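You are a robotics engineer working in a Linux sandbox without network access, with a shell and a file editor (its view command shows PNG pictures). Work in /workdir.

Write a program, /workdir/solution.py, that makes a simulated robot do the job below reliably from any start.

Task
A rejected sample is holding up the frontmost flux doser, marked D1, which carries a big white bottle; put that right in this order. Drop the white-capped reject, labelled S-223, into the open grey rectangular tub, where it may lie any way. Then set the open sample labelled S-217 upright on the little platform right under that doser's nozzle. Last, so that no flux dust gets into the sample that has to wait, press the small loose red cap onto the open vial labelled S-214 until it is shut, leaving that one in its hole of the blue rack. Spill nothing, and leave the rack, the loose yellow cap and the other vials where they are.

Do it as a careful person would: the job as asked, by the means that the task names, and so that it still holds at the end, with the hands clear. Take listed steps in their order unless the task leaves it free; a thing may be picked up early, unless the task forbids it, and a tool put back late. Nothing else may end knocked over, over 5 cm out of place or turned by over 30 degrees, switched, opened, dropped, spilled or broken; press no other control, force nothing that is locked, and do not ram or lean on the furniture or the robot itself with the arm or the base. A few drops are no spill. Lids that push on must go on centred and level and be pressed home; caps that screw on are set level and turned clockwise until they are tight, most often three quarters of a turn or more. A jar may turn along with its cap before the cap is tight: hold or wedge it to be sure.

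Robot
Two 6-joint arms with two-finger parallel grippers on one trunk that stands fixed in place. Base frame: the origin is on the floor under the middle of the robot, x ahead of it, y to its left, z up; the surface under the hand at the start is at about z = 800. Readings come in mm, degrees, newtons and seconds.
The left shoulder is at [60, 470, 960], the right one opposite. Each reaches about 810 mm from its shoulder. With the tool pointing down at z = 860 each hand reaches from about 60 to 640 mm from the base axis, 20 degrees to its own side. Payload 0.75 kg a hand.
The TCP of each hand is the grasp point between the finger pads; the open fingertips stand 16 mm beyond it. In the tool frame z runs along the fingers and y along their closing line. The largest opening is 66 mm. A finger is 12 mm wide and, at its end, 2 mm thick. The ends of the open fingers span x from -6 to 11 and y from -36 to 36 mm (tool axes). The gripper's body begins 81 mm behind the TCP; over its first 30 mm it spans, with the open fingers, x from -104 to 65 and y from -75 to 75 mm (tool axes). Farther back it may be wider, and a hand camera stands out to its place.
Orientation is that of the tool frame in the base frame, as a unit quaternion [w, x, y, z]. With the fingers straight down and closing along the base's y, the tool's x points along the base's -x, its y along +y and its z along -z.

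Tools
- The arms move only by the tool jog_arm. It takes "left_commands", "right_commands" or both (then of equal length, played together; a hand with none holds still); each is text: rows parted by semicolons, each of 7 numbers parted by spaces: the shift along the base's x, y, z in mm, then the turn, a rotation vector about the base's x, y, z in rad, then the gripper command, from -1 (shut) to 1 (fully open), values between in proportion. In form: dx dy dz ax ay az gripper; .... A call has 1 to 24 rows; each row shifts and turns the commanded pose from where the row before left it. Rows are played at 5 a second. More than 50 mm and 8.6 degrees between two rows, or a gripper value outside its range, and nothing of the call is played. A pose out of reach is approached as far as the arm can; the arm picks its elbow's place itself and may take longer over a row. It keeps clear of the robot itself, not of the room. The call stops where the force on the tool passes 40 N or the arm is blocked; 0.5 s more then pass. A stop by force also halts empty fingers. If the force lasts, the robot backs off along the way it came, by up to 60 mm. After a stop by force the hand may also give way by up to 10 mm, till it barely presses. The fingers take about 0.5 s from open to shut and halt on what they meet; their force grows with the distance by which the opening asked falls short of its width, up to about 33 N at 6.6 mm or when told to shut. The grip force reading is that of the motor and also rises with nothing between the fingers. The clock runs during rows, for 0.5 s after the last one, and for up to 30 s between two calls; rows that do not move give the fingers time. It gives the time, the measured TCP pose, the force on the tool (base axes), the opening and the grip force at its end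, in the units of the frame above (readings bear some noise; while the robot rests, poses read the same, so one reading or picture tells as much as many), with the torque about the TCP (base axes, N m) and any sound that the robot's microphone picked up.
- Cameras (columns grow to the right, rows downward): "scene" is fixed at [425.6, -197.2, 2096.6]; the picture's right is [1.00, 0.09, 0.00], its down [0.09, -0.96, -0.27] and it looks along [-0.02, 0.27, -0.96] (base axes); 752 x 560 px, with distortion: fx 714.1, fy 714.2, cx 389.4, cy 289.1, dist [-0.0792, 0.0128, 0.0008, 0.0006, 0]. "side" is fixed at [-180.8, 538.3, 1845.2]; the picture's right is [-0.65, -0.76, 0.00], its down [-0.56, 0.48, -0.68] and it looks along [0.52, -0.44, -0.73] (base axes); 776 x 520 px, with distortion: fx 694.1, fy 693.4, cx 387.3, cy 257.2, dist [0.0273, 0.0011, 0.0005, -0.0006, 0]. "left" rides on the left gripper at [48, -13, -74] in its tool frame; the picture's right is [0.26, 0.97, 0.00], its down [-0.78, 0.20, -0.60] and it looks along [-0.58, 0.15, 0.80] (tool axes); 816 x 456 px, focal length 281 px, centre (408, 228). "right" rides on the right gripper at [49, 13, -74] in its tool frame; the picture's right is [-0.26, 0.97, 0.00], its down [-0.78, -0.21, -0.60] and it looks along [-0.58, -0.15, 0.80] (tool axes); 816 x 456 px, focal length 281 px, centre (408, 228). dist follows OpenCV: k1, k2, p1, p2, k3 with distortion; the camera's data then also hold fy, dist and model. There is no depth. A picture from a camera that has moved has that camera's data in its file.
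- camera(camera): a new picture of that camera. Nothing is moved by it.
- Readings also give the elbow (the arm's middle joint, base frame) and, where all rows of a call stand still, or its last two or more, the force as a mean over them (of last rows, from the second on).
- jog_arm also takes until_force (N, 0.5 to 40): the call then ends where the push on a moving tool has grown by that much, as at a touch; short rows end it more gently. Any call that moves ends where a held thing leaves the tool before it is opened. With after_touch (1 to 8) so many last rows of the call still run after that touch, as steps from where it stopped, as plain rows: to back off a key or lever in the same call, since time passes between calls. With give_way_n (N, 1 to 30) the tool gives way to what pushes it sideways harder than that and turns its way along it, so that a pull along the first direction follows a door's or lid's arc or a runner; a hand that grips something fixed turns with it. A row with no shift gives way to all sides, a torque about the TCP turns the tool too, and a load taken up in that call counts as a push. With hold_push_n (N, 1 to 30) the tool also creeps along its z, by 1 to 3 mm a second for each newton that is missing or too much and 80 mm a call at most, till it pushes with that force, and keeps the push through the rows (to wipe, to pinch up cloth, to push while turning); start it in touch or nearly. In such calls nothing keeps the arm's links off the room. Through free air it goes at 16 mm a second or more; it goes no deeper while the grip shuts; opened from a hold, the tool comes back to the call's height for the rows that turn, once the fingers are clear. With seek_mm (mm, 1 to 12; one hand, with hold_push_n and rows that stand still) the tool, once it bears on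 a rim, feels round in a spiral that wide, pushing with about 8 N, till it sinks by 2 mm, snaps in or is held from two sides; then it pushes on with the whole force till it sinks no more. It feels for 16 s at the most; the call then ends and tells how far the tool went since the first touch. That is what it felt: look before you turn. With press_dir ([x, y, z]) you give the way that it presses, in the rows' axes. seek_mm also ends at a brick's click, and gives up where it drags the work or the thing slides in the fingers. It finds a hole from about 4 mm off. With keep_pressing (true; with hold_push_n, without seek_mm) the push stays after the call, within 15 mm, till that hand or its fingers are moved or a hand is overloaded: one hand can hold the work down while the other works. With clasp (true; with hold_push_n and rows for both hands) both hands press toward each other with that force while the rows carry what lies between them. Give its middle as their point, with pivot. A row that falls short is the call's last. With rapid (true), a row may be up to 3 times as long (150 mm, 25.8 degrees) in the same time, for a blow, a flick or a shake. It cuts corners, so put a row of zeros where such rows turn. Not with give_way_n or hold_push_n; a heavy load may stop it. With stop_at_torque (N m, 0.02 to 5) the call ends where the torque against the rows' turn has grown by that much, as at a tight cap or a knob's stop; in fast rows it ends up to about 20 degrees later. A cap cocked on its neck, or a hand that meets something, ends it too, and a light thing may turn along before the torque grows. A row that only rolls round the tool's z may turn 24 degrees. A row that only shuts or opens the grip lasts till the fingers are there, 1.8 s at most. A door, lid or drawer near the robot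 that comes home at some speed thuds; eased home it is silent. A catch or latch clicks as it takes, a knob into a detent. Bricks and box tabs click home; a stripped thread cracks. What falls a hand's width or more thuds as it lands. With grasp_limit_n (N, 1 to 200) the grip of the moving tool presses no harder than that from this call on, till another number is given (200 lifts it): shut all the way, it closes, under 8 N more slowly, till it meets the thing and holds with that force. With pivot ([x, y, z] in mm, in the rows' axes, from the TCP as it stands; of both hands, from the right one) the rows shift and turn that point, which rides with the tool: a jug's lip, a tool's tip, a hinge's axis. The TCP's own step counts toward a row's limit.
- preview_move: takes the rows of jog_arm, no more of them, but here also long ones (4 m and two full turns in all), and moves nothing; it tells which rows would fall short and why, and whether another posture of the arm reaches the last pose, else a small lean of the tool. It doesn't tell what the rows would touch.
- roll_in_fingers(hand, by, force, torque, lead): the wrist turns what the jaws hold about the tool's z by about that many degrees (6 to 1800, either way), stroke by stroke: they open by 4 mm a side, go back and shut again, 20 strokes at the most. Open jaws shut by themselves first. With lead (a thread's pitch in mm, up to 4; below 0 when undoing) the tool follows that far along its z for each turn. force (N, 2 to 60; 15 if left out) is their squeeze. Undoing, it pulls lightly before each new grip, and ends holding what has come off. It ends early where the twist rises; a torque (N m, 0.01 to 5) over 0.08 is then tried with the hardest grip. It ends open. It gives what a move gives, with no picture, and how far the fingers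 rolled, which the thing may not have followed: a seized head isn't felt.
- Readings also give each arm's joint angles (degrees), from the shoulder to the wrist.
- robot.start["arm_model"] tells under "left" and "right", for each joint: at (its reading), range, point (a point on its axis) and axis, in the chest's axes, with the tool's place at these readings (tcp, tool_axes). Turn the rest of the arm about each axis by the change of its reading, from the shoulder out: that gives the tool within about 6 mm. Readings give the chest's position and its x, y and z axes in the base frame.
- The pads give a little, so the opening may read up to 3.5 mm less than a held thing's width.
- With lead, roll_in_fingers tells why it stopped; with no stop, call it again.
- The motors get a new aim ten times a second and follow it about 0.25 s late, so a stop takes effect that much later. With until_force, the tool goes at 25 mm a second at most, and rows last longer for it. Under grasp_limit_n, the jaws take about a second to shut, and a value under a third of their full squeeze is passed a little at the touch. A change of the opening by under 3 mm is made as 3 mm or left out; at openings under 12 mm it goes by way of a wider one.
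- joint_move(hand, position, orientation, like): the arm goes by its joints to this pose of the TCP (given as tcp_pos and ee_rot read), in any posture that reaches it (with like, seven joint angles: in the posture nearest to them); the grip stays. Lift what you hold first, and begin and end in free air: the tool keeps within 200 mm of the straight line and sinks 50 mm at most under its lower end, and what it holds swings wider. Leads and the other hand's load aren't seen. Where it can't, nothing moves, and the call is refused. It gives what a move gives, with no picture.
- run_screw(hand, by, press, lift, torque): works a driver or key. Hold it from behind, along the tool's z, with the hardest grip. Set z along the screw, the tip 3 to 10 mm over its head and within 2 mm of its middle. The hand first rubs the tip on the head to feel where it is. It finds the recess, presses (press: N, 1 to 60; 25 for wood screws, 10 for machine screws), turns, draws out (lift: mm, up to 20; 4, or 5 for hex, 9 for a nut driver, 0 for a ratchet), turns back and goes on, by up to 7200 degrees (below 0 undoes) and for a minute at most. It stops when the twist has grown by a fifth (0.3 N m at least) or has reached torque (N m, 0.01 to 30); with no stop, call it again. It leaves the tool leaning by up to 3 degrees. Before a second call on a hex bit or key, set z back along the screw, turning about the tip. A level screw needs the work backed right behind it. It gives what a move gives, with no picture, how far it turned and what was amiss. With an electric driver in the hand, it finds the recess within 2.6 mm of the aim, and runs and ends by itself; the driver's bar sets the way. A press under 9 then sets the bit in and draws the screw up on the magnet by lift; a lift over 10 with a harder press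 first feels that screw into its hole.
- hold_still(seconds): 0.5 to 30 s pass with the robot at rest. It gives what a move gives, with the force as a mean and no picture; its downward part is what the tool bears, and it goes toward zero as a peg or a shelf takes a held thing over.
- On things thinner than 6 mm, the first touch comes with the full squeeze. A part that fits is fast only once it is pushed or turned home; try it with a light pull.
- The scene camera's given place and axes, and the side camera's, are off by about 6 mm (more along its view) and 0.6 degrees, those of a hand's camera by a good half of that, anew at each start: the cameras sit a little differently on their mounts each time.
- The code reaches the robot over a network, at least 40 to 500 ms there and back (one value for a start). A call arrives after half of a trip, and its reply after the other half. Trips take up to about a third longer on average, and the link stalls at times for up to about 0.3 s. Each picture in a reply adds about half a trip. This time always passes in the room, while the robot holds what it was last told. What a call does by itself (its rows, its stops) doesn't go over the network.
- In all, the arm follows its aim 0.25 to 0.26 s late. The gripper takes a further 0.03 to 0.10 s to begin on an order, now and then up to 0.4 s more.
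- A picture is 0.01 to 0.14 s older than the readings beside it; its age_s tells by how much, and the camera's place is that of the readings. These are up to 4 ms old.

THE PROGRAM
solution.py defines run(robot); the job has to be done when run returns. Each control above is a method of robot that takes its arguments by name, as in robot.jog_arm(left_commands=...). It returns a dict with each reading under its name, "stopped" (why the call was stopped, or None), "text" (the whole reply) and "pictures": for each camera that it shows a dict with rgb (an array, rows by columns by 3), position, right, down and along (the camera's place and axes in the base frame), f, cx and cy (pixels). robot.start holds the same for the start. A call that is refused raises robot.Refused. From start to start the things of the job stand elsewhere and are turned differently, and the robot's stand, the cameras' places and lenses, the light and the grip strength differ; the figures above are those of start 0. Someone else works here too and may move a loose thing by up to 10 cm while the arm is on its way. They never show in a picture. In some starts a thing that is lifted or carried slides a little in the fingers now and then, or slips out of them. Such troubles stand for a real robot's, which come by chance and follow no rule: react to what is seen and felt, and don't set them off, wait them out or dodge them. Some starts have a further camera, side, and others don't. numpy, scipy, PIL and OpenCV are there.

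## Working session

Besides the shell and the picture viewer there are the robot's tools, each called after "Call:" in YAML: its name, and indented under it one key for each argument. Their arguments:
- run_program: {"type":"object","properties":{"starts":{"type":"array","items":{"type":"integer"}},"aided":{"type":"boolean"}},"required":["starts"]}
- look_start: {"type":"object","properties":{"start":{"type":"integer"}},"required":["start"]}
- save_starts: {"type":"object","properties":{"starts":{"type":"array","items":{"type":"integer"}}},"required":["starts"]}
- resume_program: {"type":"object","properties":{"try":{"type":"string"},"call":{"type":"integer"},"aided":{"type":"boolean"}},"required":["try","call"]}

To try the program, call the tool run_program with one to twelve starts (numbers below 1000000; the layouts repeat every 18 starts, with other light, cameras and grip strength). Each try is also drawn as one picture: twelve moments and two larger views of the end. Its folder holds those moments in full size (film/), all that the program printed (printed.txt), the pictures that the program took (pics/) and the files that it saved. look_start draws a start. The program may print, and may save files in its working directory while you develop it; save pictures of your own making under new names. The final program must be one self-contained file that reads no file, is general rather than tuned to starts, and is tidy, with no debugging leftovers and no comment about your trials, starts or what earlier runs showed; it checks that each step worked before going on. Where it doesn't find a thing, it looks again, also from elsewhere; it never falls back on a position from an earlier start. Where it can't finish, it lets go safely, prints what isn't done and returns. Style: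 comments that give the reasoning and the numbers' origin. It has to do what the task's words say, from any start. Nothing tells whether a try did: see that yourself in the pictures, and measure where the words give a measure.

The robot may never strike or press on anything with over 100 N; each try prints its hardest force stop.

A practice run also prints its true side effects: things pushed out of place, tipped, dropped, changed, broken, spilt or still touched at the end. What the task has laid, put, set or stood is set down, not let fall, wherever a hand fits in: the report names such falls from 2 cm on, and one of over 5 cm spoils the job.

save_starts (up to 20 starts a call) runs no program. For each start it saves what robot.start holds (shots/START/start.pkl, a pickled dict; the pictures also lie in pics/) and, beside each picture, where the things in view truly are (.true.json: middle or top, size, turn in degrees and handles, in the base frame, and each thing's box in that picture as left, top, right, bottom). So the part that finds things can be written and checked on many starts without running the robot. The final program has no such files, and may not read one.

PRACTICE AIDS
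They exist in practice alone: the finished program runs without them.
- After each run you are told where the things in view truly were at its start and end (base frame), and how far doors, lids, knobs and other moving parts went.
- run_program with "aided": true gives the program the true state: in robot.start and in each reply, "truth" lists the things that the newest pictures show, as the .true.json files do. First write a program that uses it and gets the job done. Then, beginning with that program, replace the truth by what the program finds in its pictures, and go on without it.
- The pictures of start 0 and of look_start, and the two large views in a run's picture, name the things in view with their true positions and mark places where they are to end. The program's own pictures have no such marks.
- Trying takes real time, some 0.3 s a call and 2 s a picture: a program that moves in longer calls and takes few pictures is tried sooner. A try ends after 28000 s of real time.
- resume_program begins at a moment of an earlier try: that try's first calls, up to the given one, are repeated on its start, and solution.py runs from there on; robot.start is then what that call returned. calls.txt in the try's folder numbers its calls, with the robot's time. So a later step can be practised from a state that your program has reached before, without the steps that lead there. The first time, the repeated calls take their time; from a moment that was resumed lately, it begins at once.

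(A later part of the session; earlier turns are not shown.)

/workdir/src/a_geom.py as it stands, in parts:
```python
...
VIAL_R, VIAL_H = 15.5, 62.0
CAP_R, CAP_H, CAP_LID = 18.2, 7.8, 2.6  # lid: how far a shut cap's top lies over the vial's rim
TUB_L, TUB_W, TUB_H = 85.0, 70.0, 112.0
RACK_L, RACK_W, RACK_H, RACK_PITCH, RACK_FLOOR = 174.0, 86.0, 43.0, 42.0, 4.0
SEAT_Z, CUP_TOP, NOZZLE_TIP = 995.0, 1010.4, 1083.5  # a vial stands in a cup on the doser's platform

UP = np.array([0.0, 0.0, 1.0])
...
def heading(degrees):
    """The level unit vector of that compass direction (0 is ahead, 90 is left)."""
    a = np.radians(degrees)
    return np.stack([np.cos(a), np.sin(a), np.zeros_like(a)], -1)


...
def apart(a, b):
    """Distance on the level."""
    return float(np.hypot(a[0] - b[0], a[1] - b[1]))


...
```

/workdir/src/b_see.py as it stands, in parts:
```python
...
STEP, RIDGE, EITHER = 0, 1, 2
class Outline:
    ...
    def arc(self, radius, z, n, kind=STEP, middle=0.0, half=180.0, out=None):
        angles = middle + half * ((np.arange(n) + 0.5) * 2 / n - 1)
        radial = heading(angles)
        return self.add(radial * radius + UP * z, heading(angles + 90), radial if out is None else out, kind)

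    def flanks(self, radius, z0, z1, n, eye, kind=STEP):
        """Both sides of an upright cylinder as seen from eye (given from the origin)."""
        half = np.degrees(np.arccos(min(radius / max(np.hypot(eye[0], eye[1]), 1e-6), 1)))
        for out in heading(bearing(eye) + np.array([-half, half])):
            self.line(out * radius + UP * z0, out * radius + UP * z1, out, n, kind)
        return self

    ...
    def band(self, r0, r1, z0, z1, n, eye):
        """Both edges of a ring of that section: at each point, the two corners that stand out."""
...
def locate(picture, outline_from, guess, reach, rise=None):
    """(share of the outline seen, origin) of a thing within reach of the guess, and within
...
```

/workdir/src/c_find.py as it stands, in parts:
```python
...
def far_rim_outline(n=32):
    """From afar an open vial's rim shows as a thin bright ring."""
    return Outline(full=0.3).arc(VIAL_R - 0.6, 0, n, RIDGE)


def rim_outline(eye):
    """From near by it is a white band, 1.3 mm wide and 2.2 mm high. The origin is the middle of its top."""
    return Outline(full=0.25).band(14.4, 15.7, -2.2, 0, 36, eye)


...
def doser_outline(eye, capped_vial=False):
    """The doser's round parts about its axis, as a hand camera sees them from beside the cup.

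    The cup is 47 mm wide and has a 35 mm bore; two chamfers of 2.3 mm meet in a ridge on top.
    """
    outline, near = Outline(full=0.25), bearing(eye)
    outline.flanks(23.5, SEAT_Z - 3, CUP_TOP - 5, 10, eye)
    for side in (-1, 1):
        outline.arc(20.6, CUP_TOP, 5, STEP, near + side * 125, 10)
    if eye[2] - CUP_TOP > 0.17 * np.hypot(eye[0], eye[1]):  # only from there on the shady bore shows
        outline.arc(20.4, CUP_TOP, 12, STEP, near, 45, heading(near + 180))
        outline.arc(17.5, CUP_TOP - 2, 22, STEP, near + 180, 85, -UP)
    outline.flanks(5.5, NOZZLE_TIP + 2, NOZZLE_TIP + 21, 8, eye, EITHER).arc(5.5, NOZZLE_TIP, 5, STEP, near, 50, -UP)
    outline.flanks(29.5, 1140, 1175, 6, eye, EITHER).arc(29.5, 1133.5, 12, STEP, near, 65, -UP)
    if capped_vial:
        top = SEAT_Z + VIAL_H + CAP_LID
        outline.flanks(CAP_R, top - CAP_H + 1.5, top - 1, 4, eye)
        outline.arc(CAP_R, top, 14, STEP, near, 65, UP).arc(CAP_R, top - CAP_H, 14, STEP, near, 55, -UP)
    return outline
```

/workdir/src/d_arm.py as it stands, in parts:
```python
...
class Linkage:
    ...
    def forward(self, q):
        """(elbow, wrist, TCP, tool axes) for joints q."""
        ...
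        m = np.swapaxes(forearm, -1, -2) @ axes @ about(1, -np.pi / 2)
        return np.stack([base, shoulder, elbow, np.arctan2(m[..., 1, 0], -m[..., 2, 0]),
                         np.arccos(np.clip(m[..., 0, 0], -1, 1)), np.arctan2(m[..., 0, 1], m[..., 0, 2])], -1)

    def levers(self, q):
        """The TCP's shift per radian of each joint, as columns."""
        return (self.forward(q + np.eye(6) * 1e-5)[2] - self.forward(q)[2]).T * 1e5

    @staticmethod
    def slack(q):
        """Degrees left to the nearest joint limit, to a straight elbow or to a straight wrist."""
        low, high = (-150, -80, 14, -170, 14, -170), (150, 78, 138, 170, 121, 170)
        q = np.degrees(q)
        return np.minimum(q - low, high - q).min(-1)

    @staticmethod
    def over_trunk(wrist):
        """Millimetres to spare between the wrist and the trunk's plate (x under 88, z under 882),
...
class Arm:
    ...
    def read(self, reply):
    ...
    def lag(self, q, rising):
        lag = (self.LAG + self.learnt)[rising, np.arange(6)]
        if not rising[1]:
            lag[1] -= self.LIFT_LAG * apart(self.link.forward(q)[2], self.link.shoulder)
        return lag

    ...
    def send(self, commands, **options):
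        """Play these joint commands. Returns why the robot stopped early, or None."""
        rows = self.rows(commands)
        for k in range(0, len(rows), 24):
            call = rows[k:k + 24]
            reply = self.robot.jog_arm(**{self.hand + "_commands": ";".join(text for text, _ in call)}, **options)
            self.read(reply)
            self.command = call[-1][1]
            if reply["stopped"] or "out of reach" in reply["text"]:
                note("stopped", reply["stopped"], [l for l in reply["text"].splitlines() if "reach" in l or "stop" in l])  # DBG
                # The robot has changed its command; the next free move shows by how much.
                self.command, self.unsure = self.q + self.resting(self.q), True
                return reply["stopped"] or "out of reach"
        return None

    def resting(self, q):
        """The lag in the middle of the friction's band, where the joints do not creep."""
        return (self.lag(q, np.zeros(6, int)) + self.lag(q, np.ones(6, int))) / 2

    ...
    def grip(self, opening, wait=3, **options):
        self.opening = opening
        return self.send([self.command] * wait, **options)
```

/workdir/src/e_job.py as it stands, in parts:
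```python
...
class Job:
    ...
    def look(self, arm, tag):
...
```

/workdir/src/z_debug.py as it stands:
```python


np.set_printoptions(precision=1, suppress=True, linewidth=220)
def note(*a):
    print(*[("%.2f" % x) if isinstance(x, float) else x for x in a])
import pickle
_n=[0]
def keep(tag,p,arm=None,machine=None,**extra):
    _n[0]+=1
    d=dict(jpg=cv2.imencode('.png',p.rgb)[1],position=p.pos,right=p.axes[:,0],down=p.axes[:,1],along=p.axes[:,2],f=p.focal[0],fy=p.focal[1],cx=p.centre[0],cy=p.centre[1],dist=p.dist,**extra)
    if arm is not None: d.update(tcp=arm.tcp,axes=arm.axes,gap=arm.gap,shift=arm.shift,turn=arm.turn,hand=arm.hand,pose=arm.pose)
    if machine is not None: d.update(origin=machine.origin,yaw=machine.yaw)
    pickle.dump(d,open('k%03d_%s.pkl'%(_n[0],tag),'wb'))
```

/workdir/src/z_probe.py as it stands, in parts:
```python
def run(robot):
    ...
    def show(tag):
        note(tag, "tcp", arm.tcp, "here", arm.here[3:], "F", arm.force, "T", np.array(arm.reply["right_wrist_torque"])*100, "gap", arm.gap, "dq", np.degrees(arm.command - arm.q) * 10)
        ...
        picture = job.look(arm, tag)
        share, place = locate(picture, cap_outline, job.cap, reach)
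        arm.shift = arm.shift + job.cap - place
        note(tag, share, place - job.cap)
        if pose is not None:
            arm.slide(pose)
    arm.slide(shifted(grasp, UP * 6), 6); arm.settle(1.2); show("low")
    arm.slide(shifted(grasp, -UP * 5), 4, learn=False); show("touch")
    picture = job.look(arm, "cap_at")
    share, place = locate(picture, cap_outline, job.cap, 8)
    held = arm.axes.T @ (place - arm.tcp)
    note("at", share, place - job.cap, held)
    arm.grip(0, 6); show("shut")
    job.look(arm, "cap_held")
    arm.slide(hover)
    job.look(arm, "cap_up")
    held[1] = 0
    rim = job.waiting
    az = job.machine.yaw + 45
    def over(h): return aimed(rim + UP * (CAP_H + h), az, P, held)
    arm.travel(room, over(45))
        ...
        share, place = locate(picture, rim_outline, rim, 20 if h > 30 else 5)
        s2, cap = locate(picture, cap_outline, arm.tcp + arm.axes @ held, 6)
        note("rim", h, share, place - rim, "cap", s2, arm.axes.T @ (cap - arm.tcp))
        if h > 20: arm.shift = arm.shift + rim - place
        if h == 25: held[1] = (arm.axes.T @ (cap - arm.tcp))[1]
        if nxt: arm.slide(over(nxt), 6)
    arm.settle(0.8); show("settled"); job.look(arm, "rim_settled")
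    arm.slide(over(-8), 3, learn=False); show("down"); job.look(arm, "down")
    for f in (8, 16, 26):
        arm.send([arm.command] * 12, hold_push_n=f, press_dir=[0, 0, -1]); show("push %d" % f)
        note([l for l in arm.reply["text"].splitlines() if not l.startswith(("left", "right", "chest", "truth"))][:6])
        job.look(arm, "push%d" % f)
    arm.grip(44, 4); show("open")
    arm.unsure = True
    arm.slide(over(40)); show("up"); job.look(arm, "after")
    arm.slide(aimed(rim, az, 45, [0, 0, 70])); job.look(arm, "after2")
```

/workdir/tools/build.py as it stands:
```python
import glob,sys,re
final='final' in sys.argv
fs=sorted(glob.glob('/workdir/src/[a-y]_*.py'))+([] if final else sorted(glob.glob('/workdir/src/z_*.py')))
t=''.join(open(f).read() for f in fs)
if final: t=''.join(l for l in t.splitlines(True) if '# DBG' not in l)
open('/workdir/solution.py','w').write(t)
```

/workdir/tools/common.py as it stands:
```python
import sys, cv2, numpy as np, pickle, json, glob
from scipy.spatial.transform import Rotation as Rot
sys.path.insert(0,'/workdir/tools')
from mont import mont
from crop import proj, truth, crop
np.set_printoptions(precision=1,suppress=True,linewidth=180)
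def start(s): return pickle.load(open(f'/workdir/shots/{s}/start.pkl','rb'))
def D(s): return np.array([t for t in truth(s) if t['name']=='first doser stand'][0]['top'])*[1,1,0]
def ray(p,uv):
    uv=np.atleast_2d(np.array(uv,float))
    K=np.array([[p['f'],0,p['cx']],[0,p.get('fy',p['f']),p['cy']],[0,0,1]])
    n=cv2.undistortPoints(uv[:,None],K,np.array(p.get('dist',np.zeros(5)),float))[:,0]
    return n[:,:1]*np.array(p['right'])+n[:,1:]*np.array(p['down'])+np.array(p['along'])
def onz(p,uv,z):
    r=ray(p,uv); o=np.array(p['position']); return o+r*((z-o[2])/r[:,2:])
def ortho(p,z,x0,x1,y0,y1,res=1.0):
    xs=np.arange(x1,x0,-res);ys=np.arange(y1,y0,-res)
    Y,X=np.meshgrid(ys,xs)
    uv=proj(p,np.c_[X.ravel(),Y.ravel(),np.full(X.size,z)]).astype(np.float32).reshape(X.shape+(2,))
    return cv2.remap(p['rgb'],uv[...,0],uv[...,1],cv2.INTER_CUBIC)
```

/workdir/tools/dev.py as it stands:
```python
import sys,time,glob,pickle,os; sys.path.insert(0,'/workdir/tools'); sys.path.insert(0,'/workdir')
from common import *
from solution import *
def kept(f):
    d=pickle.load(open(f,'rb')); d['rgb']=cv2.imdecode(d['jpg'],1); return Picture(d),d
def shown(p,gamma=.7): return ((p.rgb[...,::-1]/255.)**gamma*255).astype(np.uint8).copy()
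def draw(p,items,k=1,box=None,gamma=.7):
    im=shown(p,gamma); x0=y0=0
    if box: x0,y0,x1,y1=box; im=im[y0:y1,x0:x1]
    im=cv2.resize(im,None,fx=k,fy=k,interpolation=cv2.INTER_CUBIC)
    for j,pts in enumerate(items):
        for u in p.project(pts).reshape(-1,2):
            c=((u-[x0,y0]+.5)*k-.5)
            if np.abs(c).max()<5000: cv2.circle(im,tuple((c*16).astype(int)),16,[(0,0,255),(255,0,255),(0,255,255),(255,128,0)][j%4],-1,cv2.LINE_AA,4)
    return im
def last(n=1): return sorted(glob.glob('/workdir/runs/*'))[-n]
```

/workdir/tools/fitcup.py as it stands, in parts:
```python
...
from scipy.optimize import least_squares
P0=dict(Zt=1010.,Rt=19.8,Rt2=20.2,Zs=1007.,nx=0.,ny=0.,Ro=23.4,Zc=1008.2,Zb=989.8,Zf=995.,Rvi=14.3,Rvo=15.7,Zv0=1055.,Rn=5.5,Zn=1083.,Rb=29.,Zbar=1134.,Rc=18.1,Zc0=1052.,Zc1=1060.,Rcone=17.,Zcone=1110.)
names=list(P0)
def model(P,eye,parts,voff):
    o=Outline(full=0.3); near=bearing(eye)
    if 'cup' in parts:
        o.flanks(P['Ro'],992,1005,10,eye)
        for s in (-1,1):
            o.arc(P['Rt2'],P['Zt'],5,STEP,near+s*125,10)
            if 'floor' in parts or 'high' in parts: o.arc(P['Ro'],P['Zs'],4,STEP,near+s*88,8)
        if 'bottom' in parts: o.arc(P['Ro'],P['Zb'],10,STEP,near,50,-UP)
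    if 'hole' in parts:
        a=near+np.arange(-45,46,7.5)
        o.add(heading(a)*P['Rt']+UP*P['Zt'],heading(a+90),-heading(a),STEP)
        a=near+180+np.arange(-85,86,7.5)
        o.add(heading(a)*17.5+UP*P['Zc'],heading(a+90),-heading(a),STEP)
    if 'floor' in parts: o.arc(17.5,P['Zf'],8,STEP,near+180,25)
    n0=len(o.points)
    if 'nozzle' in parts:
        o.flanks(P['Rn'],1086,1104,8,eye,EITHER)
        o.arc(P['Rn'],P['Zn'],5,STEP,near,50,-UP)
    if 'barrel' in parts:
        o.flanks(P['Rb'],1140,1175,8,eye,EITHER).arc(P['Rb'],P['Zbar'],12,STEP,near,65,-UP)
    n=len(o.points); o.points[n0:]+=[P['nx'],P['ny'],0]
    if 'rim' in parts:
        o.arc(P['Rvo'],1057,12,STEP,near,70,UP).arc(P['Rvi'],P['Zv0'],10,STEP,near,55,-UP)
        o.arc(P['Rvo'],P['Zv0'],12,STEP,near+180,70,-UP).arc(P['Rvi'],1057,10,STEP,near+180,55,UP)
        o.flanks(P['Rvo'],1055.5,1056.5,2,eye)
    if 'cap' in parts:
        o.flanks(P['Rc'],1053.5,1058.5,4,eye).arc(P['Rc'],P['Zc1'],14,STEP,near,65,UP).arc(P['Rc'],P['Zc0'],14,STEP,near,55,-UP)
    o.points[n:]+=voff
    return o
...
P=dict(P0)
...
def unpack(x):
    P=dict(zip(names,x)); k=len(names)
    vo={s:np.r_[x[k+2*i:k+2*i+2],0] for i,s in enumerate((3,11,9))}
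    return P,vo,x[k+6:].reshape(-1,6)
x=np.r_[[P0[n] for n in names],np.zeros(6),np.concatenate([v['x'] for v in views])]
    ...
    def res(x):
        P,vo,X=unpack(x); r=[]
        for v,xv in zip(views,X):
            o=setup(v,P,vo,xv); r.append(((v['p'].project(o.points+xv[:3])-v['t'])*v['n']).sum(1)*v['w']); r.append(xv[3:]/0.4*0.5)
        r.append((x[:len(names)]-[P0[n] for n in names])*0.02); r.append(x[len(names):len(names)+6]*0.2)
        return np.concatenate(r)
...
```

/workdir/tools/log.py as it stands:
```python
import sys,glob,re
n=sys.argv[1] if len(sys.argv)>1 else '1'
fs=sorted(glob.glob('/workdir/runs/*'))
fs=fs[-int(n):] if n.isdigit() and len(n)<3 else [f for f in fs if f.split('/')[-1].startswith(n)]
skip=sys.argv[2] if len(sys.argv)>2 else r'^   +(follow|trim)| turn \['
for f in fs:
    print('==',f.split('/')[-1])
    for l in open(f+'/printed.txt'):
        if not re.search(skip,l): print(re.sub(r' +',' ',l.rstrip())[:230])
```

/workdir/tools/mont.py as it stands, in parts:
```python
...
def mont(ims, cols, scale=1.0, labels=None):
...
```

```bash
cd /workdir && python3 tools/log.py 014 ' turn \[' | head -24; cat > /tmp/v.py <<'E'
exec(open('/workdir/tools/dev.py').read())
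ims=[];lab=[]
for f in sorted(glob.glob(last()+'/k*.pkl'))[1:]:
    p,d=kept(f); tag=f.split('/')[-1][1:-4]
    if tag[4:] in('cap_held','rim_5','push8'): continue
    ims.append(draw(p,[],1.4,(290,40,570,300)));lab.append(tag)
    print(tag,[(t['name'],t['centre'],t['tilt']) for t in d['truth'] if t['name'] in('vial cap','sample vial') and abs(t['centre'][1]+272)<20])
cv2.imwrite('view/a.png',mont(ims,5,1,lab))
E
python3 /tmp/v.py
```

```text
== 014_start3
 follow left [ 230. 520. 1150. 0. 90.] err [0.1 0. 3.5] [1 0 1 0 1 1]
 follow right [ 230. -520. 1150. 0. 90.] err [0.8 1.1 2.1] [0 0 1 1 1 0]
plan 28.74 [ 350.8 -198.9 817.2 90. 65. ]
 follow right [ 350.8 -198.9 886.2 90. 65. ] err [-1.1 -0.9 2.8] [1 1 0 1 0 0]
cap_view 1.00 [-1.6 29.2 1.1]
 follow right [ 350.8 -198.9 838.2 90. 65. ] err [-0.2 0.4 0.4] [1 1 0 1 0 0]
cap_hover 1.00 [-0.9 1.5 -1.1]
 follow right [ 350.8 -198.9 823.2 90. 65. ] err [-1.9 -0.8 -1.2] [1 1 1 1 0 0]
 trim 3 err [1.4 0.9 1.1]
 trim 3 err [-0.4 0.7 0. ]
low tcp [ 350.5 -198.2 823.2] here [90.3 64.9] F [-9.4 -8.2 3.5] T [ 3. -12. -4.] gap 56.20 dq [ 2.5 2.6 -8. -8.8 -3.9 8.9]
 follow right [ 350.8 -198.9 812.2 90. 65. ] err [-1.2 -0.2 4. ] [1 1 1 1 0 0]
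touch tcp [ 349.7 -199.1 816.2] here [90.4 64.7] F [-4.4 -6.3 17.1] T [-23. 55. 29.] gap 56.50 dq [ 3.2 10. -2.8 -5.9 -7.6 6.6]
at 0.99 [-0.3 0.9 -0.1] [-0.2 -0.9 9.5]
stopped stopped in row 1 (right hand): the force on the tool passed its limit at 40 N (the readings are from after the stop); the commanded pose is now the measured one ['stops so far: 1, the hardest at 40 N', 'stopped in row 1 (r
shut tcp [ 348.8 -198.9 816.2] here [89.9 64.6] F [-0.5 -0.4 0. ] T [ 1. -33. -28.] gap 47.90 dq [ 0.9 -7.6 -4.4 -3.2 -0.3 2.2]
 follow right [ 350.8 -198.9 838.2 90. 65. ] err [-3. -0.4 -1.7] [0 0 0 0 1 1]
 follow right [ 544.5 -301. 927.3 45.1 65. ] err [-1.4 -1.1 -3.8] [0 1 0 1 1 0]
rim 45 0.99 [ 0.8 -2. 3.3] cap 0.90 [ 0.8 -0.6 9.4]
 follow right [ 544.5 -301. 907.3 45.1 65. ] err [ 0.7 -0.5 -0.8] [0 1 1 1 0 0]
rim 25 0.72 [-0.2 -0.3 -0.4] cap 0.85 [ 0.8 -1.3 10.4]
 follow right [ 543.6 -300. 894.3 45.1 65. ] err [-0.8 2.1 -1.8] [1 1 1 1 0 0]
rim 12 0.49 [-0.7 0.5 0.2] cap 0.83 [ 0.5 -0.8 9.9]
002_cap_view [('sample vial', [546.0, -272.0, 835.0], 0)]
003_cap_hover [('sample vial', [546.0, -272.0, 835.0], 0)]
004_cap_at [('sample vial', [546.0, -272.0, 835.0], 0)]
006_cap_up [('sample vial', [546.0, -272.0, 835.0], 0)]
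007_rim_45 [('sample vial', [546.0, -272.0, 835.0], 0), ('vial cap', [541.0, -274.0, 911.0], 0)]
008_rim_25 [('sample vial', [546.0, -272.0, 835.0], 0), ('vial cap', [544.0, -275.0, 898.0], 1)]
009_rim_12 [('sample vial', [546.0, -272.0, 835.0], 0), ('vial cap', [542.0, -272.0, 883.0], 0)]
011_rim_settled [('sample vial', [546.0, -272.0, 835.0], 0), ('vial cap', [542.0, -274.0, 878.0], 0)]
012_down [('sample vial', [547.0, -272.0, 835.0], 1), ('vial cap', [544.0, -274.0, 870.0], 0)]
014_push16 [('sample vial', [549.0, -272.0, 835.0], 2), ('vial cap', [548.0, -272.0, 869.0], 2)]
015_push26 [('sample vial', [553.0, -270.0, 835.0], 1), ('vial cap', [553.0, -270.0, 865.0], 1)]
016_after [('sample vial', [551.0, -272.0, 835.0], 0), ('vial cap', [551.0, -272.0, 865.0], 0)]
017_after2 [('sample vial', [551.0, -272.0, 835.0], 0), ('vial cap', [551.0, -272.0, 865.0], 0)]
```

View /workdir/view/a.png

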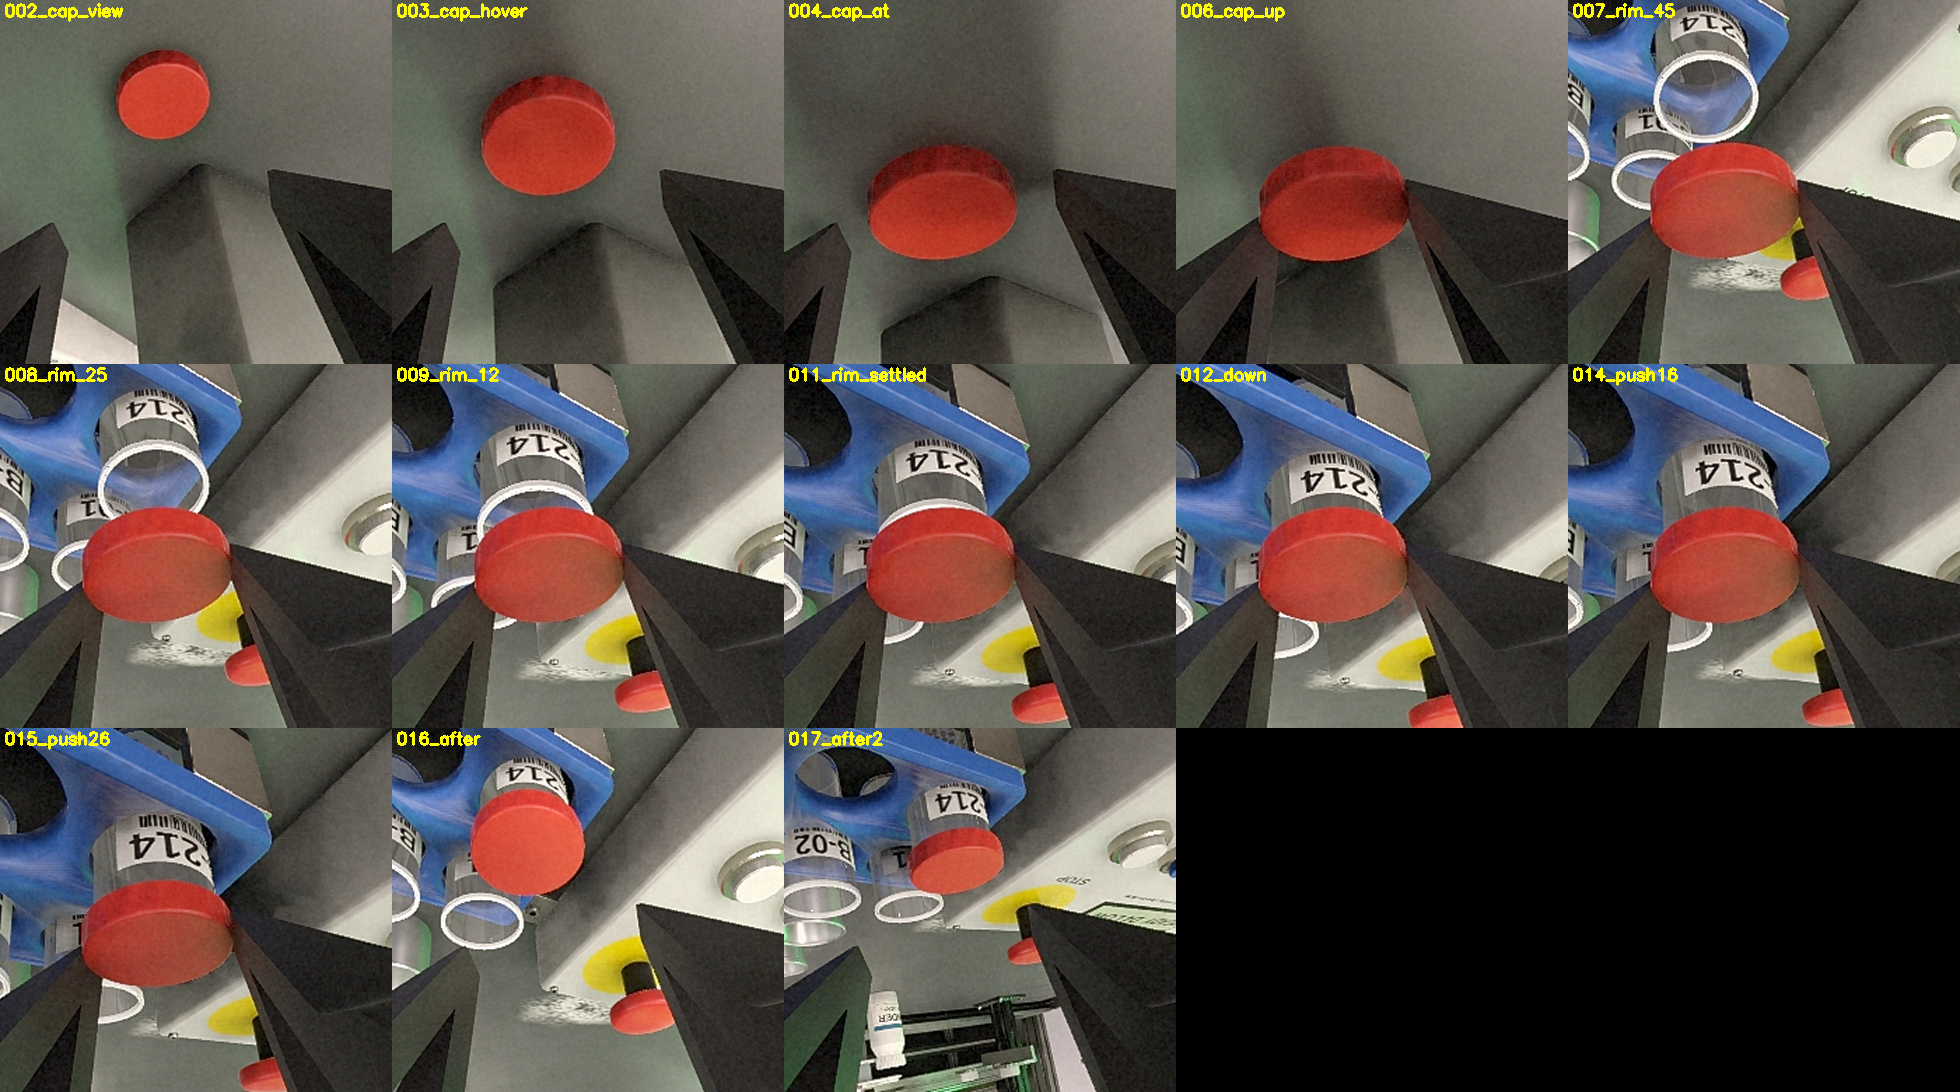

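```bash
cd /workdir && cat > /tmp/v.py <<'E'
exec(open('/workdir/tools/dev.py').read())
np.set_printoptions(precision=2)
ims=[]
for tag in ('007_rim_45','008_rim_25','016_after','017_after2'):
    p,d=kept(f'runs/014_start3/k{tag}.pkl')
    T=[t for t in d['truth'] if 'vial' in t['name'] and 'rack' not in t['name'] and t['centre'][0]>500]
    if tag[:3]=='007': print([(t['name'],t['centre'],t['size']) for t in T])
    items=[]
    for t in T:
        top=np.array(t['centre'][:2]+[t['foot_top_z'][1]])
        if t['name']=='dosed sample vial' or (t['name']=='vial cap' and abs(top[1]+272)>20) or (t['name']=='sample vial' and tag>'01'): continue
        f=cap_outline if 'cap' in t['name'] else rim_outline
        sh,pl=locate(p,f,top+[3,-29,0],14); items.append(f(p.pos-pl).points+pl)
        print(tag,t['name'],'%.2f'%sh,'true',top,'est-true',pl-top,'cam->',pl-p.pos,'turn',np.degrees(Rotation.from_matrix(d['turn']).as_rotvec()))
    ims.append(draw(p,items,2.2,(200,20,520,260)))
cv2.imwrite('view/a.png',mont(ims,2,1))
E
python3 /tmp/v.py
```

```text
[('rejected sample vial', [706.0, 220.0, 1026.0], [32.0, 31.0, 62.0]), ('sample vial', [546.0, -272.0, 835.0], [32.0, 31.0, 62.0]), ('vial cap', [541.0, -274.0, 911.0], [37.0, 36.0, 8.0]), ('vial cap', [546.0, -356.0, 865.0], [37.0, 36.0, 8.0]), ('blank vial', [588.0, -272.0, 835.0], [32.0, 31.0, 62.0]), ('blank vial', [588.0, -314.0, 835.0], [32.0, 31.0, 62.0]), ('dosed sample vial', [546.0, -356.0, 835.0], [32.0, 31.0, 62.0])]
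007_rim_45 rejected sample vial 0.15 true [ 706.  220. 1057.] est-true [ 10.04 -29.82 -10.94] cam-> [234.69 536.38  75.91] turn [ 2.69  0.41 -3.03]
007_rim_45 sample vial 0.99 true [ 546. -272.  866.] est-true [  2.33 -28.04   3.39] cam-> [  66.98   46.15 -100.76] turn [ 2.69  0.41 -3.03]
007_rim_45 vial cap 0.88 true [ 541. -274.  916.] est-true [  4.81 -26.16  -1.4 ] cam-> [ 64.46  46.03 -55.55] turn [ 2.69  0.41 -3.03]
007_rim_45 blank vial 0.58 true [ 588. -272.  866.] est-true [ -0.19 -28.37   4.43] cam-> [106.46  45.82 -99.72] turn [ 2.69  0.41 -3.03]
007_rim_45 blank vial 1.00 true [ 588. -314.  866.] est-true [  1.02 -26.62   3.38] cam-> [ 107.67    5.57 -100.77] turn [ 2.69  0.41 -3.03]
008_rim_25 rejected sample vial 0.15 true [ 706.  220. 1057.] est-true [ -1.66  -9.67 -11.95] cam-> [221.67 555.18  92.03] turn [ 2.69  0.37 -3.09]
008_rim_25 sample vial 0.72 true [ 546. -272.  866.] est-true [  1.43 -26.2   -0.51] cam-> [ 64.76  46.64 -87.53] turn [ 2.69  0.37 -3.09]
008_rim_25 vial cap 0.86 true [ 544. -275.  902.] est-true [  4.87 -24.67  -5.31] cam-> [ 66.2   45.18 -56.33] turn [ 2.69  0.37 -3.09]
008_rim_25 blank vial 0.40 true [ 588. -272.  866.] est-true [ -3.4  -27.16   2.33] cam-> [101.93  45.68 -84.69] turn [ 2.69  0.37 -3.09]
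008_rim_25 blank vial 1.00 true [ 588. -314.  866.] est-true [  0.31 -24.81  -0.72] cam-> [105.64   6.03 -87.74] turn [ 2.69  0.37 -3.09]
016_after rejected sample vial 0.16 true [ 706.  220. 1057.] est-true [ 11.3  -14.55  -9.65] cam-> [236.87 549.69  79.94] turn [ 2.72  0.43 -2.18]
016_after vial cap 0.94 true [ 551. -272.  869.] est-true [  2.73 -24.87  -1.72] cam-> [  73.3    47.37 -100.13] turn [ 2.72  0.43 -2.18]
016_after blank vial 1.00 true [ 592. -271.  866.] est-true [  0.2  -25.66   0.54] cam-> [ 111.77   47.58 -100.87] turn [ 2.72  0.43 -2.18]
016_after blank vial 1.00 true [ 591. -313.  866.] est-true [  1.35 -24.18   0.28] cam-> [ 111.93    7.06 -101.13] turn [ 2.72  0.43 -2.18]
017_after2 rejected sample vial 0.20 true [ 706.  220. 1057.] est-true [ -9.18 -40.29  12.03] cam-> [254.34 562.56 133.86] turn [ 2.25  0.82 -3.32]
017_after2 vial cap 0.98 true [ 551. -272.  869.] est-true [  1.08 -19.37  -2.23] cam-> [109.6   91.48 -68.4 ] turn [ 2.25  0.82 -3.32]
017_after2 blank vial 0.92 true [ 591. -313.  866.] est-true [ -2.56 -20.73   0.14] cam-> [145.96  49.12 -69.03] turn [ 2.25  0.82 -3.32]
017_after2 blank vial 0.97 true [ 592. -271.  866.] est-true [ -2.77 -21.94   0.01] cam-> [146.75  89.91 -69.16] turn [ 2.25  0.82 -3.32]
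```

View /workdir/view/a.png

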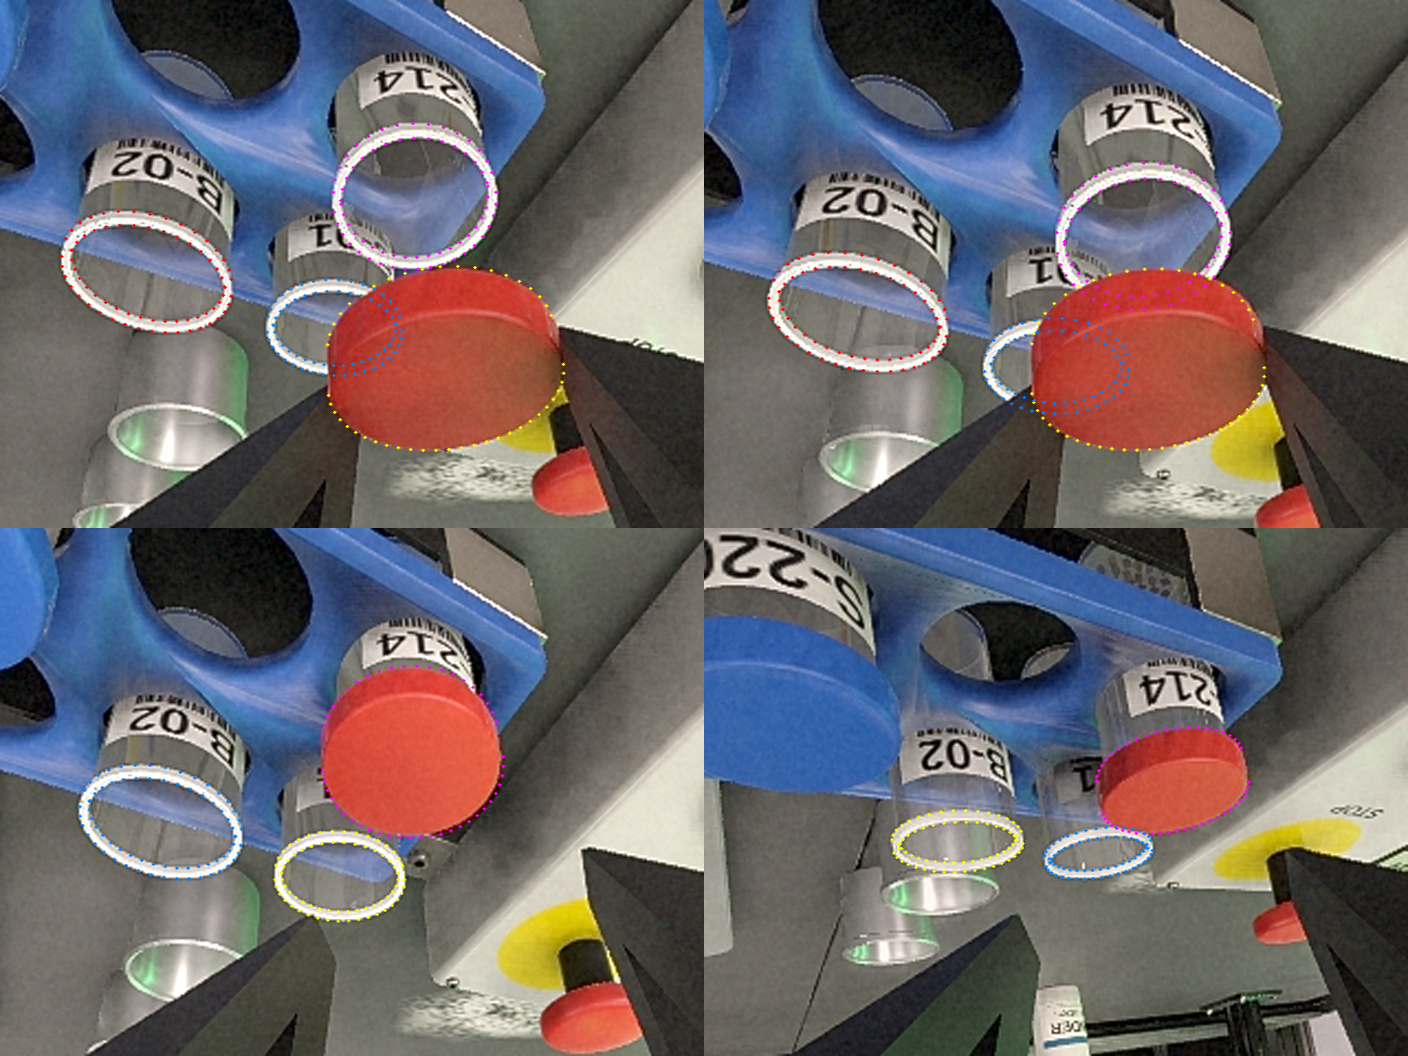

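```bash
cd /workdir && python3 - <<'E'
t=open('tools/fitcup.py').read()
t=t.replace("P0=dict(Zt=1010.,Rt=19.8,Rt2=20.2,Zs=1007.,nx=0.,ny=0.,Ro=23.4,Zc=1008.2,Zb=989.8,","P0=dict(Rh=17.8,Zt=1010.,Rt=20.7,Rt2=20.9,Zs=1007.5,nx=0.,ny=0.,Ro=23.8,Zc=1008.,Zb=988.8,")
t=t.replace("heading(a)*17.5","heading(a)*P['Rh']").replace("o.arc(17.5,P['Zf']","o.arc(P['Rh'],P['Zf']")
t=t.replace("def model(P,eye,parts,voff):\n","def model(P,eye,parts,voff):\n    P=dict(P,Rvi=14.85,Rvo=16.2,Zv0=1054.7,Rc=18.3)\n")
t=t.replace("vo={s:np.r_[x[k+2*i:k+2*i+2],0] for","vo={s:np.r_[x[k+2*i:k+2*i+2]*.3+{3:[-1,1.8],11:[0,2],9:[1,0]}[s],0] for")
t=t.replace("x[len(names):len(names)+6]*0.2","x[len(names):len(names)+6]*1.0")
open('tools/fitcup.py','w').write(t)
E
python3 tools/fitcup.py | tail -28
```

```text
{'Rh': 18.08, 'Zt': 1009.97, 'Rt': 20.79, 'Rt2': 20.93, 'Zs': 1007.94, 'nx': -0.08, 'ny': -0.07, 'Ro': 23.67, 'Zc': 1007.8, 'Zb': 988.74, 'Zf': 995.28, 'Rvi': 14.3, 'Rvo': 15.7, 'Zv0': 1055.0, 'Rn': 5.58, 'Zn': 1083.57, 'Rb': 29.55, 'Zbar': 1133.68, 'Rc': 18.1, 'Zc0': 1051.83, 'Zc1': 1059.59, 'Rcone': 17.0, 'Zcone': 1110.0} {3: array([-1. ,  1.8,  0. ]), 11: array([0., 2., 0.]), 9: array([1., 0., 0.])} 0.22900147581591768
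3 002_far shift [  5.6 -33.7   5.2] rot [-0.1 -0.   0. ] 0.89
3 003_near shift [  3.2 -37.1   5.3] rot [-0.1 -0.  -0. ] 0.93
3 004_at shift [  1.3 -37.2   5.6] rot [-0.1 -0.   0. ] 0.91
3 006_lifted shift [  1.1 -36.7   5.6] rot [-0.   0.1 -0. ] 0.63
3 007_out shift [  3.3 -36.8   4.8] rot [-0. -0.  0.] 0.75
3 020_over2 shift [  2.3 -36.6   3.5] rot [ 0.1 -0.   0. ] 0.49
3 021_half shift [  0.2 -37.5   4.5] rot [ 0.   0.1 -0. ] 0.65
3 023_open shift [  0.3 -37.7   5. ] rot [-0.1  0.1  0. ] 0.89
3 024_after shift [  2.1 -38.1   4.4] rot [0.  0.1 0.1] 0.92
11 002_far shift [10.  20.  -3.6] rot [-0.1  0.   0. ] 0.94
11 003_near shift [ 6.  18.6 -3.8] rot [-0.   0.1 -0. ] 0.9
11 004_at shift [ 4.4 16.3 -4.6] rot [-0.  0.  0.] 0.84
11 006_lifted shift [ 4.3 15.7 -5.3] rot [-0.1  0.  -0.1] 0.5
11 007_out shift [ 6.3 18.1 -5.4] rot [0.2 0.1 0.1] 0.84
11 020_over2 shift [ 3.3 14.6 -4.8] rot [-0.1 -0.1 -0. ] 0.62
11 021_half shift [ 4.7 16.1 -5.4] rot [-0.  0. -0.] 0.68
11 023_open shift [ 4.8 16.8 -5.1] rot [-0.2  0.1  0. ] 0.89
11 024_after shift [ 5.7 18.  -4.7] rot [ 0.   0.2 -0. ] 0.93
9 002_far shift [16.6  6.6 -0.4] rot [-0.1 -0.  -0. ] 0.86
9 003_near shift [15.   5.9  0.6] rot [0.1 0.  0. ] 0.84
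9 004_at shift [13.6  4.6  1.3] rot [0.  0.1 0. ] 0.92
9 006_lifted shift [13.9  4.5  1.3] rot [ 0. -0. -0.] 0.59
9 007_out shift [15.1  5.6  0.4] rot [ 0.  0. -0.] 0.75
9 020_over2 shift [15.3  3.7  0.9] rot [ 0.1  0.  -0. ] 0.56
9 021_half shift [13.9  2.8  1.3] rot [ 0.1  0.  -0. ] 0.9
9 023_open shift [13.8  2.7  1.7] rot [ 0.   0.1 -0. ] 0.88
9 024_after shift [14.8  3.9  0.7] rot [ 0.1 -0.  -0. ] 0.86
```

```bash
cd /workdir && python3 - <<'E'
t=open('src/c_find.py').read()
t=t.replace("band(14.4, 15.7, -2.2, 0, 36, eye)","band(14.85, 16.2, -2.3, 0, 36, eye)").replace("1.3 mm wide and 2.2 mm high","1.35 mm wide and 2.3 mm high")
t=t.replace("arc(VIAL_R - 0.6, 0, n, RIDGE)","arc(VIAL_R - 0.2, 0, n, RIDGE)")
t=t.replace("The cup is 47 mm wide and has a 35 mm bore; two chamfers of 2.3 mm","The cup is 47 mm wide and has a 36 mm bore; two chamfers")
t=t.replace("flanks(23.5, SEAT_Z","flanks(23.7, SEAT_Z").replace("arc(20.6, CUP_TOP","arc(20.9, CUP_TOP").replace("arc(20.4, CUP_TOP","arc(20.8, CUP_TOP").replace("arc(17.5, CUP_TOP - 2,","arc(18, CUP_TOP - 2.2,").replace("flanks(5.5,","flanks(5.6,").replace("arc(5.5,","arc(5.6,").replace("1133.5","1133.7")
open('src/c_find.py','w').write(t)
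t=open('src/a_geom.py').read()
t=t.replace("18.2, 7.8, 2.6","18.3, 7.8, 2.6").replace("1010.4, 1083.5","1010.0, 1083.6")
open('src/a_geom.py','w').write(t)

t=open('src/d_arm.py').read()
t=t.replace("""            self.command = call[-1][1]
""","""            self.command = call[-1][1]
            LOG.append((self.hand, self.q, self.command, self.force, reply[self.hand + "_wrist_torque"], reply["stopped"], options))  # DBG
""")
t=t.replace('''    @staticmethod
    def slack(q):''','''    def torques(self, q, point, force):
        """The joints' torques (N m) that make the place `point` of the tool push with this force."""
        _, _, tcp, axes = self.forward(np.r_[[q], q + np.eye(6) * 1e-5])
        places = tcp + axes @ point
        return (places[1:] - places[0]) @ force * 100

    @staticmethod
    def slack(q):''')
open('src/d_arm.py','w').write(t)
open('src/z_debug.py','a').write("LOG=[]\n")

t=open('src/z_probe.py').read()
t=t.replace('''    picture = job.look(arm, "cap_at")
''','''    arm.send([arm.q + 0.3 * arm.resting(arm.q) + 0.7 * arm.lag(arm.q, np.array([1, 0, 0, 1, 0, 1])) * [0, 1, 1, 0, 1, 0]] * 2); show("eased")
    picture = job.look(arm, "cap_at")
''')
t=t.replace('arm.grip(0, 6); show("shut")','arm.grip(44, 2); show("44"); arm.grip(0, 4); show("shut")')
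a=t.index("    for f in (8, 16, 26):"); b=t.index("    arm.grip(44, 4)")
t=t[:a]+'''    base = arm.q + arm.resting(arm.q)
    per_newton = arm.link.torques(arm.q, held, -UP) / [200, 200, 200, 40, 40, 40]
    for f in (4, 8, 12, 16, 20, 24, 28):
        arm.send([base + per_newton * f] * 2); show("push %d" % f)
        note([l for l in arm.reply["text"].splitlines() if "heard" in l], [(t["centre"], t["tilt"]) for t in arm.reply["truth"] if t["name"] in ("vial cap", "sample vial") and apart(t["centre"], rim) < 40])
        if "snap" in arm.reply["text"] or arm.force[2] > 30: break
    job.look(arm, "pushed")
    arm.send([arm.q + arm.resting(arm.q)] * 3); show("relaxed")
'''+t[b:]
t=t.replace("    arm.unsure = True\n","")
t+="    pickle.dump(LOG, open('log.pkl', 'wb'))\n"
open('src/z_probe.py','w').write(t)
E
python3 tools/build.py
```

```text
(no output)
```

Call:
run_program:
  starts: [9]
  aided: true

```text
start 9: the program ran to its end; ended at 68 s after 43 calls; force stops 0; side effects: none; picture: runs/015_start9/film.png
truly, at the start (base frame, mm): rejected sample vial middle [706.0, 320.0, 1026.0], turned -90.0 degrees; reject tub middle [381.0, 31.0, 856.0], turned 42.0 degrees; sample vial middle [294.0, 177.0, 831.0], turned -43.0 degrees; first doser stand top [706.0, 320.0, 995.0], turned -90.0 degrees; sample vial middle [423.0, -172.0, 835.0], turned -90.0 degrees; front mixer cup middle [481.0, 433.0, 1206.0], turned to 0.0 degrees (shut 0.0, open 360.0); front mixer clamp middle [471.0, 434.0, 1268.0], turned to 0.0 degrees (shut 0.0, open 155.0); front clamp shoe middle [471.0, 453.0, 1273.0], slid to -0.0 (shut 0.0, open 4.0); jar lid middle [437.0, -475.0, 859.0], turned -90.0 degrees; jar lid middle [437.0, -390.0, 859.0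], turned -90.0 degrees; limestone jar middle [437.0, -475.0, 831.0], turned -90.0 degrees; iron ore jar middle [437.0, -390.0, 831.0], turned -90.0 degrees; vial cap middle [423.0, -256.0, 865.0], turned -90.0 degrees; vial cap middle [350.0, -300.0, 804.0], turned -90.0 degrees; dosed sample vial middle [423.0, -256.0, 835.0], turned -90.0 degrees; sample spoon middle [472.0, -565.0, 807.0], turned 0.0 degrees
truly, at the end (base frame, mm): rejected sample vial middle [706.0, 320.0, 1026.0], turned -90.0 degrees; reject tub middle [381.0, 31.0, 856.0], turned 42.0 degrees; sample vial middle [294.0, 177.0, 831.0], turned -43.0 degrees; first doser stand top [706.0, 320.0, 995.0], turned -90.0 degrees; sample vial middle [420.0, -173.0, 835.0], turned -89.0 degrees; vial cap middle [420.0, -173.0, 865.0], turned -64.0 degrees; vial cap middle [421.0, -257.0, 865.0], turned -89.0 degrees; dosed sample vial middle [421.0, -257.0, 835.0], turned -89.0 degrees; blank vial middle [462.0, -215.0, 835.0], turned -89.0 degrees; small vial rack middle [442.0, -236.0, 821.0], turned -89.0 degrees; blank vial middle [462.0, -173.0, 835.0], turned -89.0 degrees; vial cap middle [350.0, -300.0, 804.0], turned -90.0 degrees; rear mixer button middle [529.0, -74.0, 856.0], slid to -0.0 (shut 0.0, open 4.0); jar lid middle [437.0, -390.0, 859.0], turned -90.0 degrees; steel sample cup middle [572.0, -190.0, 820.0], turned -90.0 degrees; iron ore jar middle [437.0, -390.0, 831.0], turned -90.0 degrees
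truly, parts that move: front mixer cup turns from 0 (shut) to 360 (open) degrees: 0 at the start, 0 to 0 on the way, 0 at the end; front mixer clamp turns from 0 (shut) to 155 (open) degrees: 0 at the start, 0 to 0 on the way, 0 at the end; front clamp shoe slides from 0 (shut) to 4 (open) mm: -0 at the start, -0 to -0 on the way, -0 at the end; rear mixer button slides from 0 (shut) to 4 (open) mm: -0 at the start, -0 to -0 on the way, -0 at the end; front mixer button slides from 0 (shut) to 4 (open) mm: -0 at the start, -0 to -0 on the way, -0 at the end; dose button slides from 0 (shut) to 4 (open) mm: -0 at the start, -0 to -0 on the way, -0 at the end; grams dial turns from 0 (shut) to 100 (open) degrees: 0 at the start, 0 to 0 on the way, 0 at the end; vial drawer slides from 0 (shut) to 400 (open) mm: 0 at the start, 0 to 0 on the way, 0 at the end
 -3.8]
rim 12 0.40 [-0.2  0.3 -1.3] cap 0.81 [ 5.7 -1.5 14.9]
   follow right [ 426.6 -167.2  893.4   44.2   65. ] err [ 0.5 -0.5  1.5] [0 1 0 1 0 0]
rim_5 turn [ 2.   2.7 -3.7]
rim 5 0.44 [-0.1  0.2 -0.5] cap 0.88 [ 5.8 -1.7 14.2]
settled tcp [ 427.2 -167.7  894.8] here [44.4 64.6] F [-8.3 -5.5  2.6] T [-17.  12.  -1.] gap 35.40 dq [ -2.7   6.5 -11.6   0.9   4.2  -5.2]
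rim_settled turn [ 2.   2.7 -3.8]
   follow right [ 426.6 -167.2  880.4   44.2   65. ] err [1.  2.8 6.1] [1 1 1 0 0 1]
down tcp [ 427.7 -164.4  886.4] here [43.9 64.2] F [ 0.9  0.9 10.3] T [-26.  41.   5.] gap 35.40 dq [-2.4 10.9 -4.4  1.5  4.3 -4.4]
down turn [ 2.   2.7 -3.8]
push 4 tcp [ 427.2 -164.1  886.3] here [43.7 63.9] F [7.7 6.3 5.4] T [-17.  33.   5.] gap 35.60 dq [-1.5 -0.9 -8.1 -3.7 13.2 -0.7]
[] [([424.0, -171.0, 835.0], 3), ([424.0, -170.0, 869.0], 1)]
push 8 tcp [ 426.4 -164.2  885.8] here [43.8 64.2] F [ 8.1  7.4 10. ] T [-15.  41.   4.] gap 35.60 dq [-1.   4.1 -3.4 -8.3 14.7  3.7]
[] [([423.0, -171.0, 835.0], 3), ([423.0, -170.0, 869.0], 1)]
push 12 tcp [ 424.5 -164.6  885.1] here [43.5 64.6] F [ 6.1  5.1 12.8] T [ 49.  -9. -10.] gap 35.60 dq [-3.3 10.2 -0.8 -2.4 16.7 -5.6]
[] [([422.0, -171.0, 835.0], 4), ([421.0, -171.0, 869.0], 3)]
push 16 tcp [ 423.5 -168.2  882.4] here [44.1 65.4] F [ 7.5  5.2 11.3] T [ 29. -36. -10.] gap 35.60 dq [-0.3 15.   0.7 -4.4 17.   4.2]
[] [([421.0, -173.0, 835.0], 3), ([419.0, -174.0, 866.0], 2)]
push 20 tcp [ 422.7 -168.6  881.5] here [44.1 65.6] F [10.1  6.1 17.6] T [ 24. -10.  -3.] gap 35.60 dq [-0.8 20.   4.  -3.  20.7  2.6]
[] [([420.0, -174.0, 835.0], 2), ([419.0, -175.0, 866.0], 2)]
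push 24 tcp [ 421.6 -169.5  880.3] here [44.3 66. ] F [13.7 12.3 21. ] T [  2. -10.   1.] gap 35.60 dq [-0.7 25.1  6.9 -3.6 23.4  5.2]
['heard: snap'] [([418.0, -175.0, 835.0], 2), ([418.0, -176.0, 865.0], 2)]
pushed turn [ 1.7  2.9 -5. ]
relaxed tcp [ 422.5 -168.3  882.2] here [43.1 66.1] F [-7.2 -5.6 -2.5] T [ 6. -6.  1.] gap 35.60 dq [-2.2 -6.4 -6.9  1.3  3.5 -3.1]
open tcp [ 423.  -167.8  882.7] here [43.2 65.8] F [-2.8 -1.1  0.8] T [-29.  24.   1.] gap 43.60 dq [-1.9 -6.1 -7.1 -0.7  6.   0.3]
   follow right [ 426.6 -167.2  928.4   44.2   65. ] err [ 1.3 -0.1  2.5] [0 0 0 1 1 0]
up tcp [ 428.  -167.3  930.8] here [44.9 64.6] F [-0.1  2.4 -9.7] T [ 14. -36.  -2.] gap 43.60 dq [ -1.3 -18.1 -10.3  -0.9   4.9   3.6]
after turn [ 2.2  3.2 -3.6]
   follow right [ 391.6 -201.8  915.5   44.2   45. ] err [1.5 4.8 7.6] [0 0 1 1 0 0]
after2 turn [ 3.1  2.3 -3.4]
```

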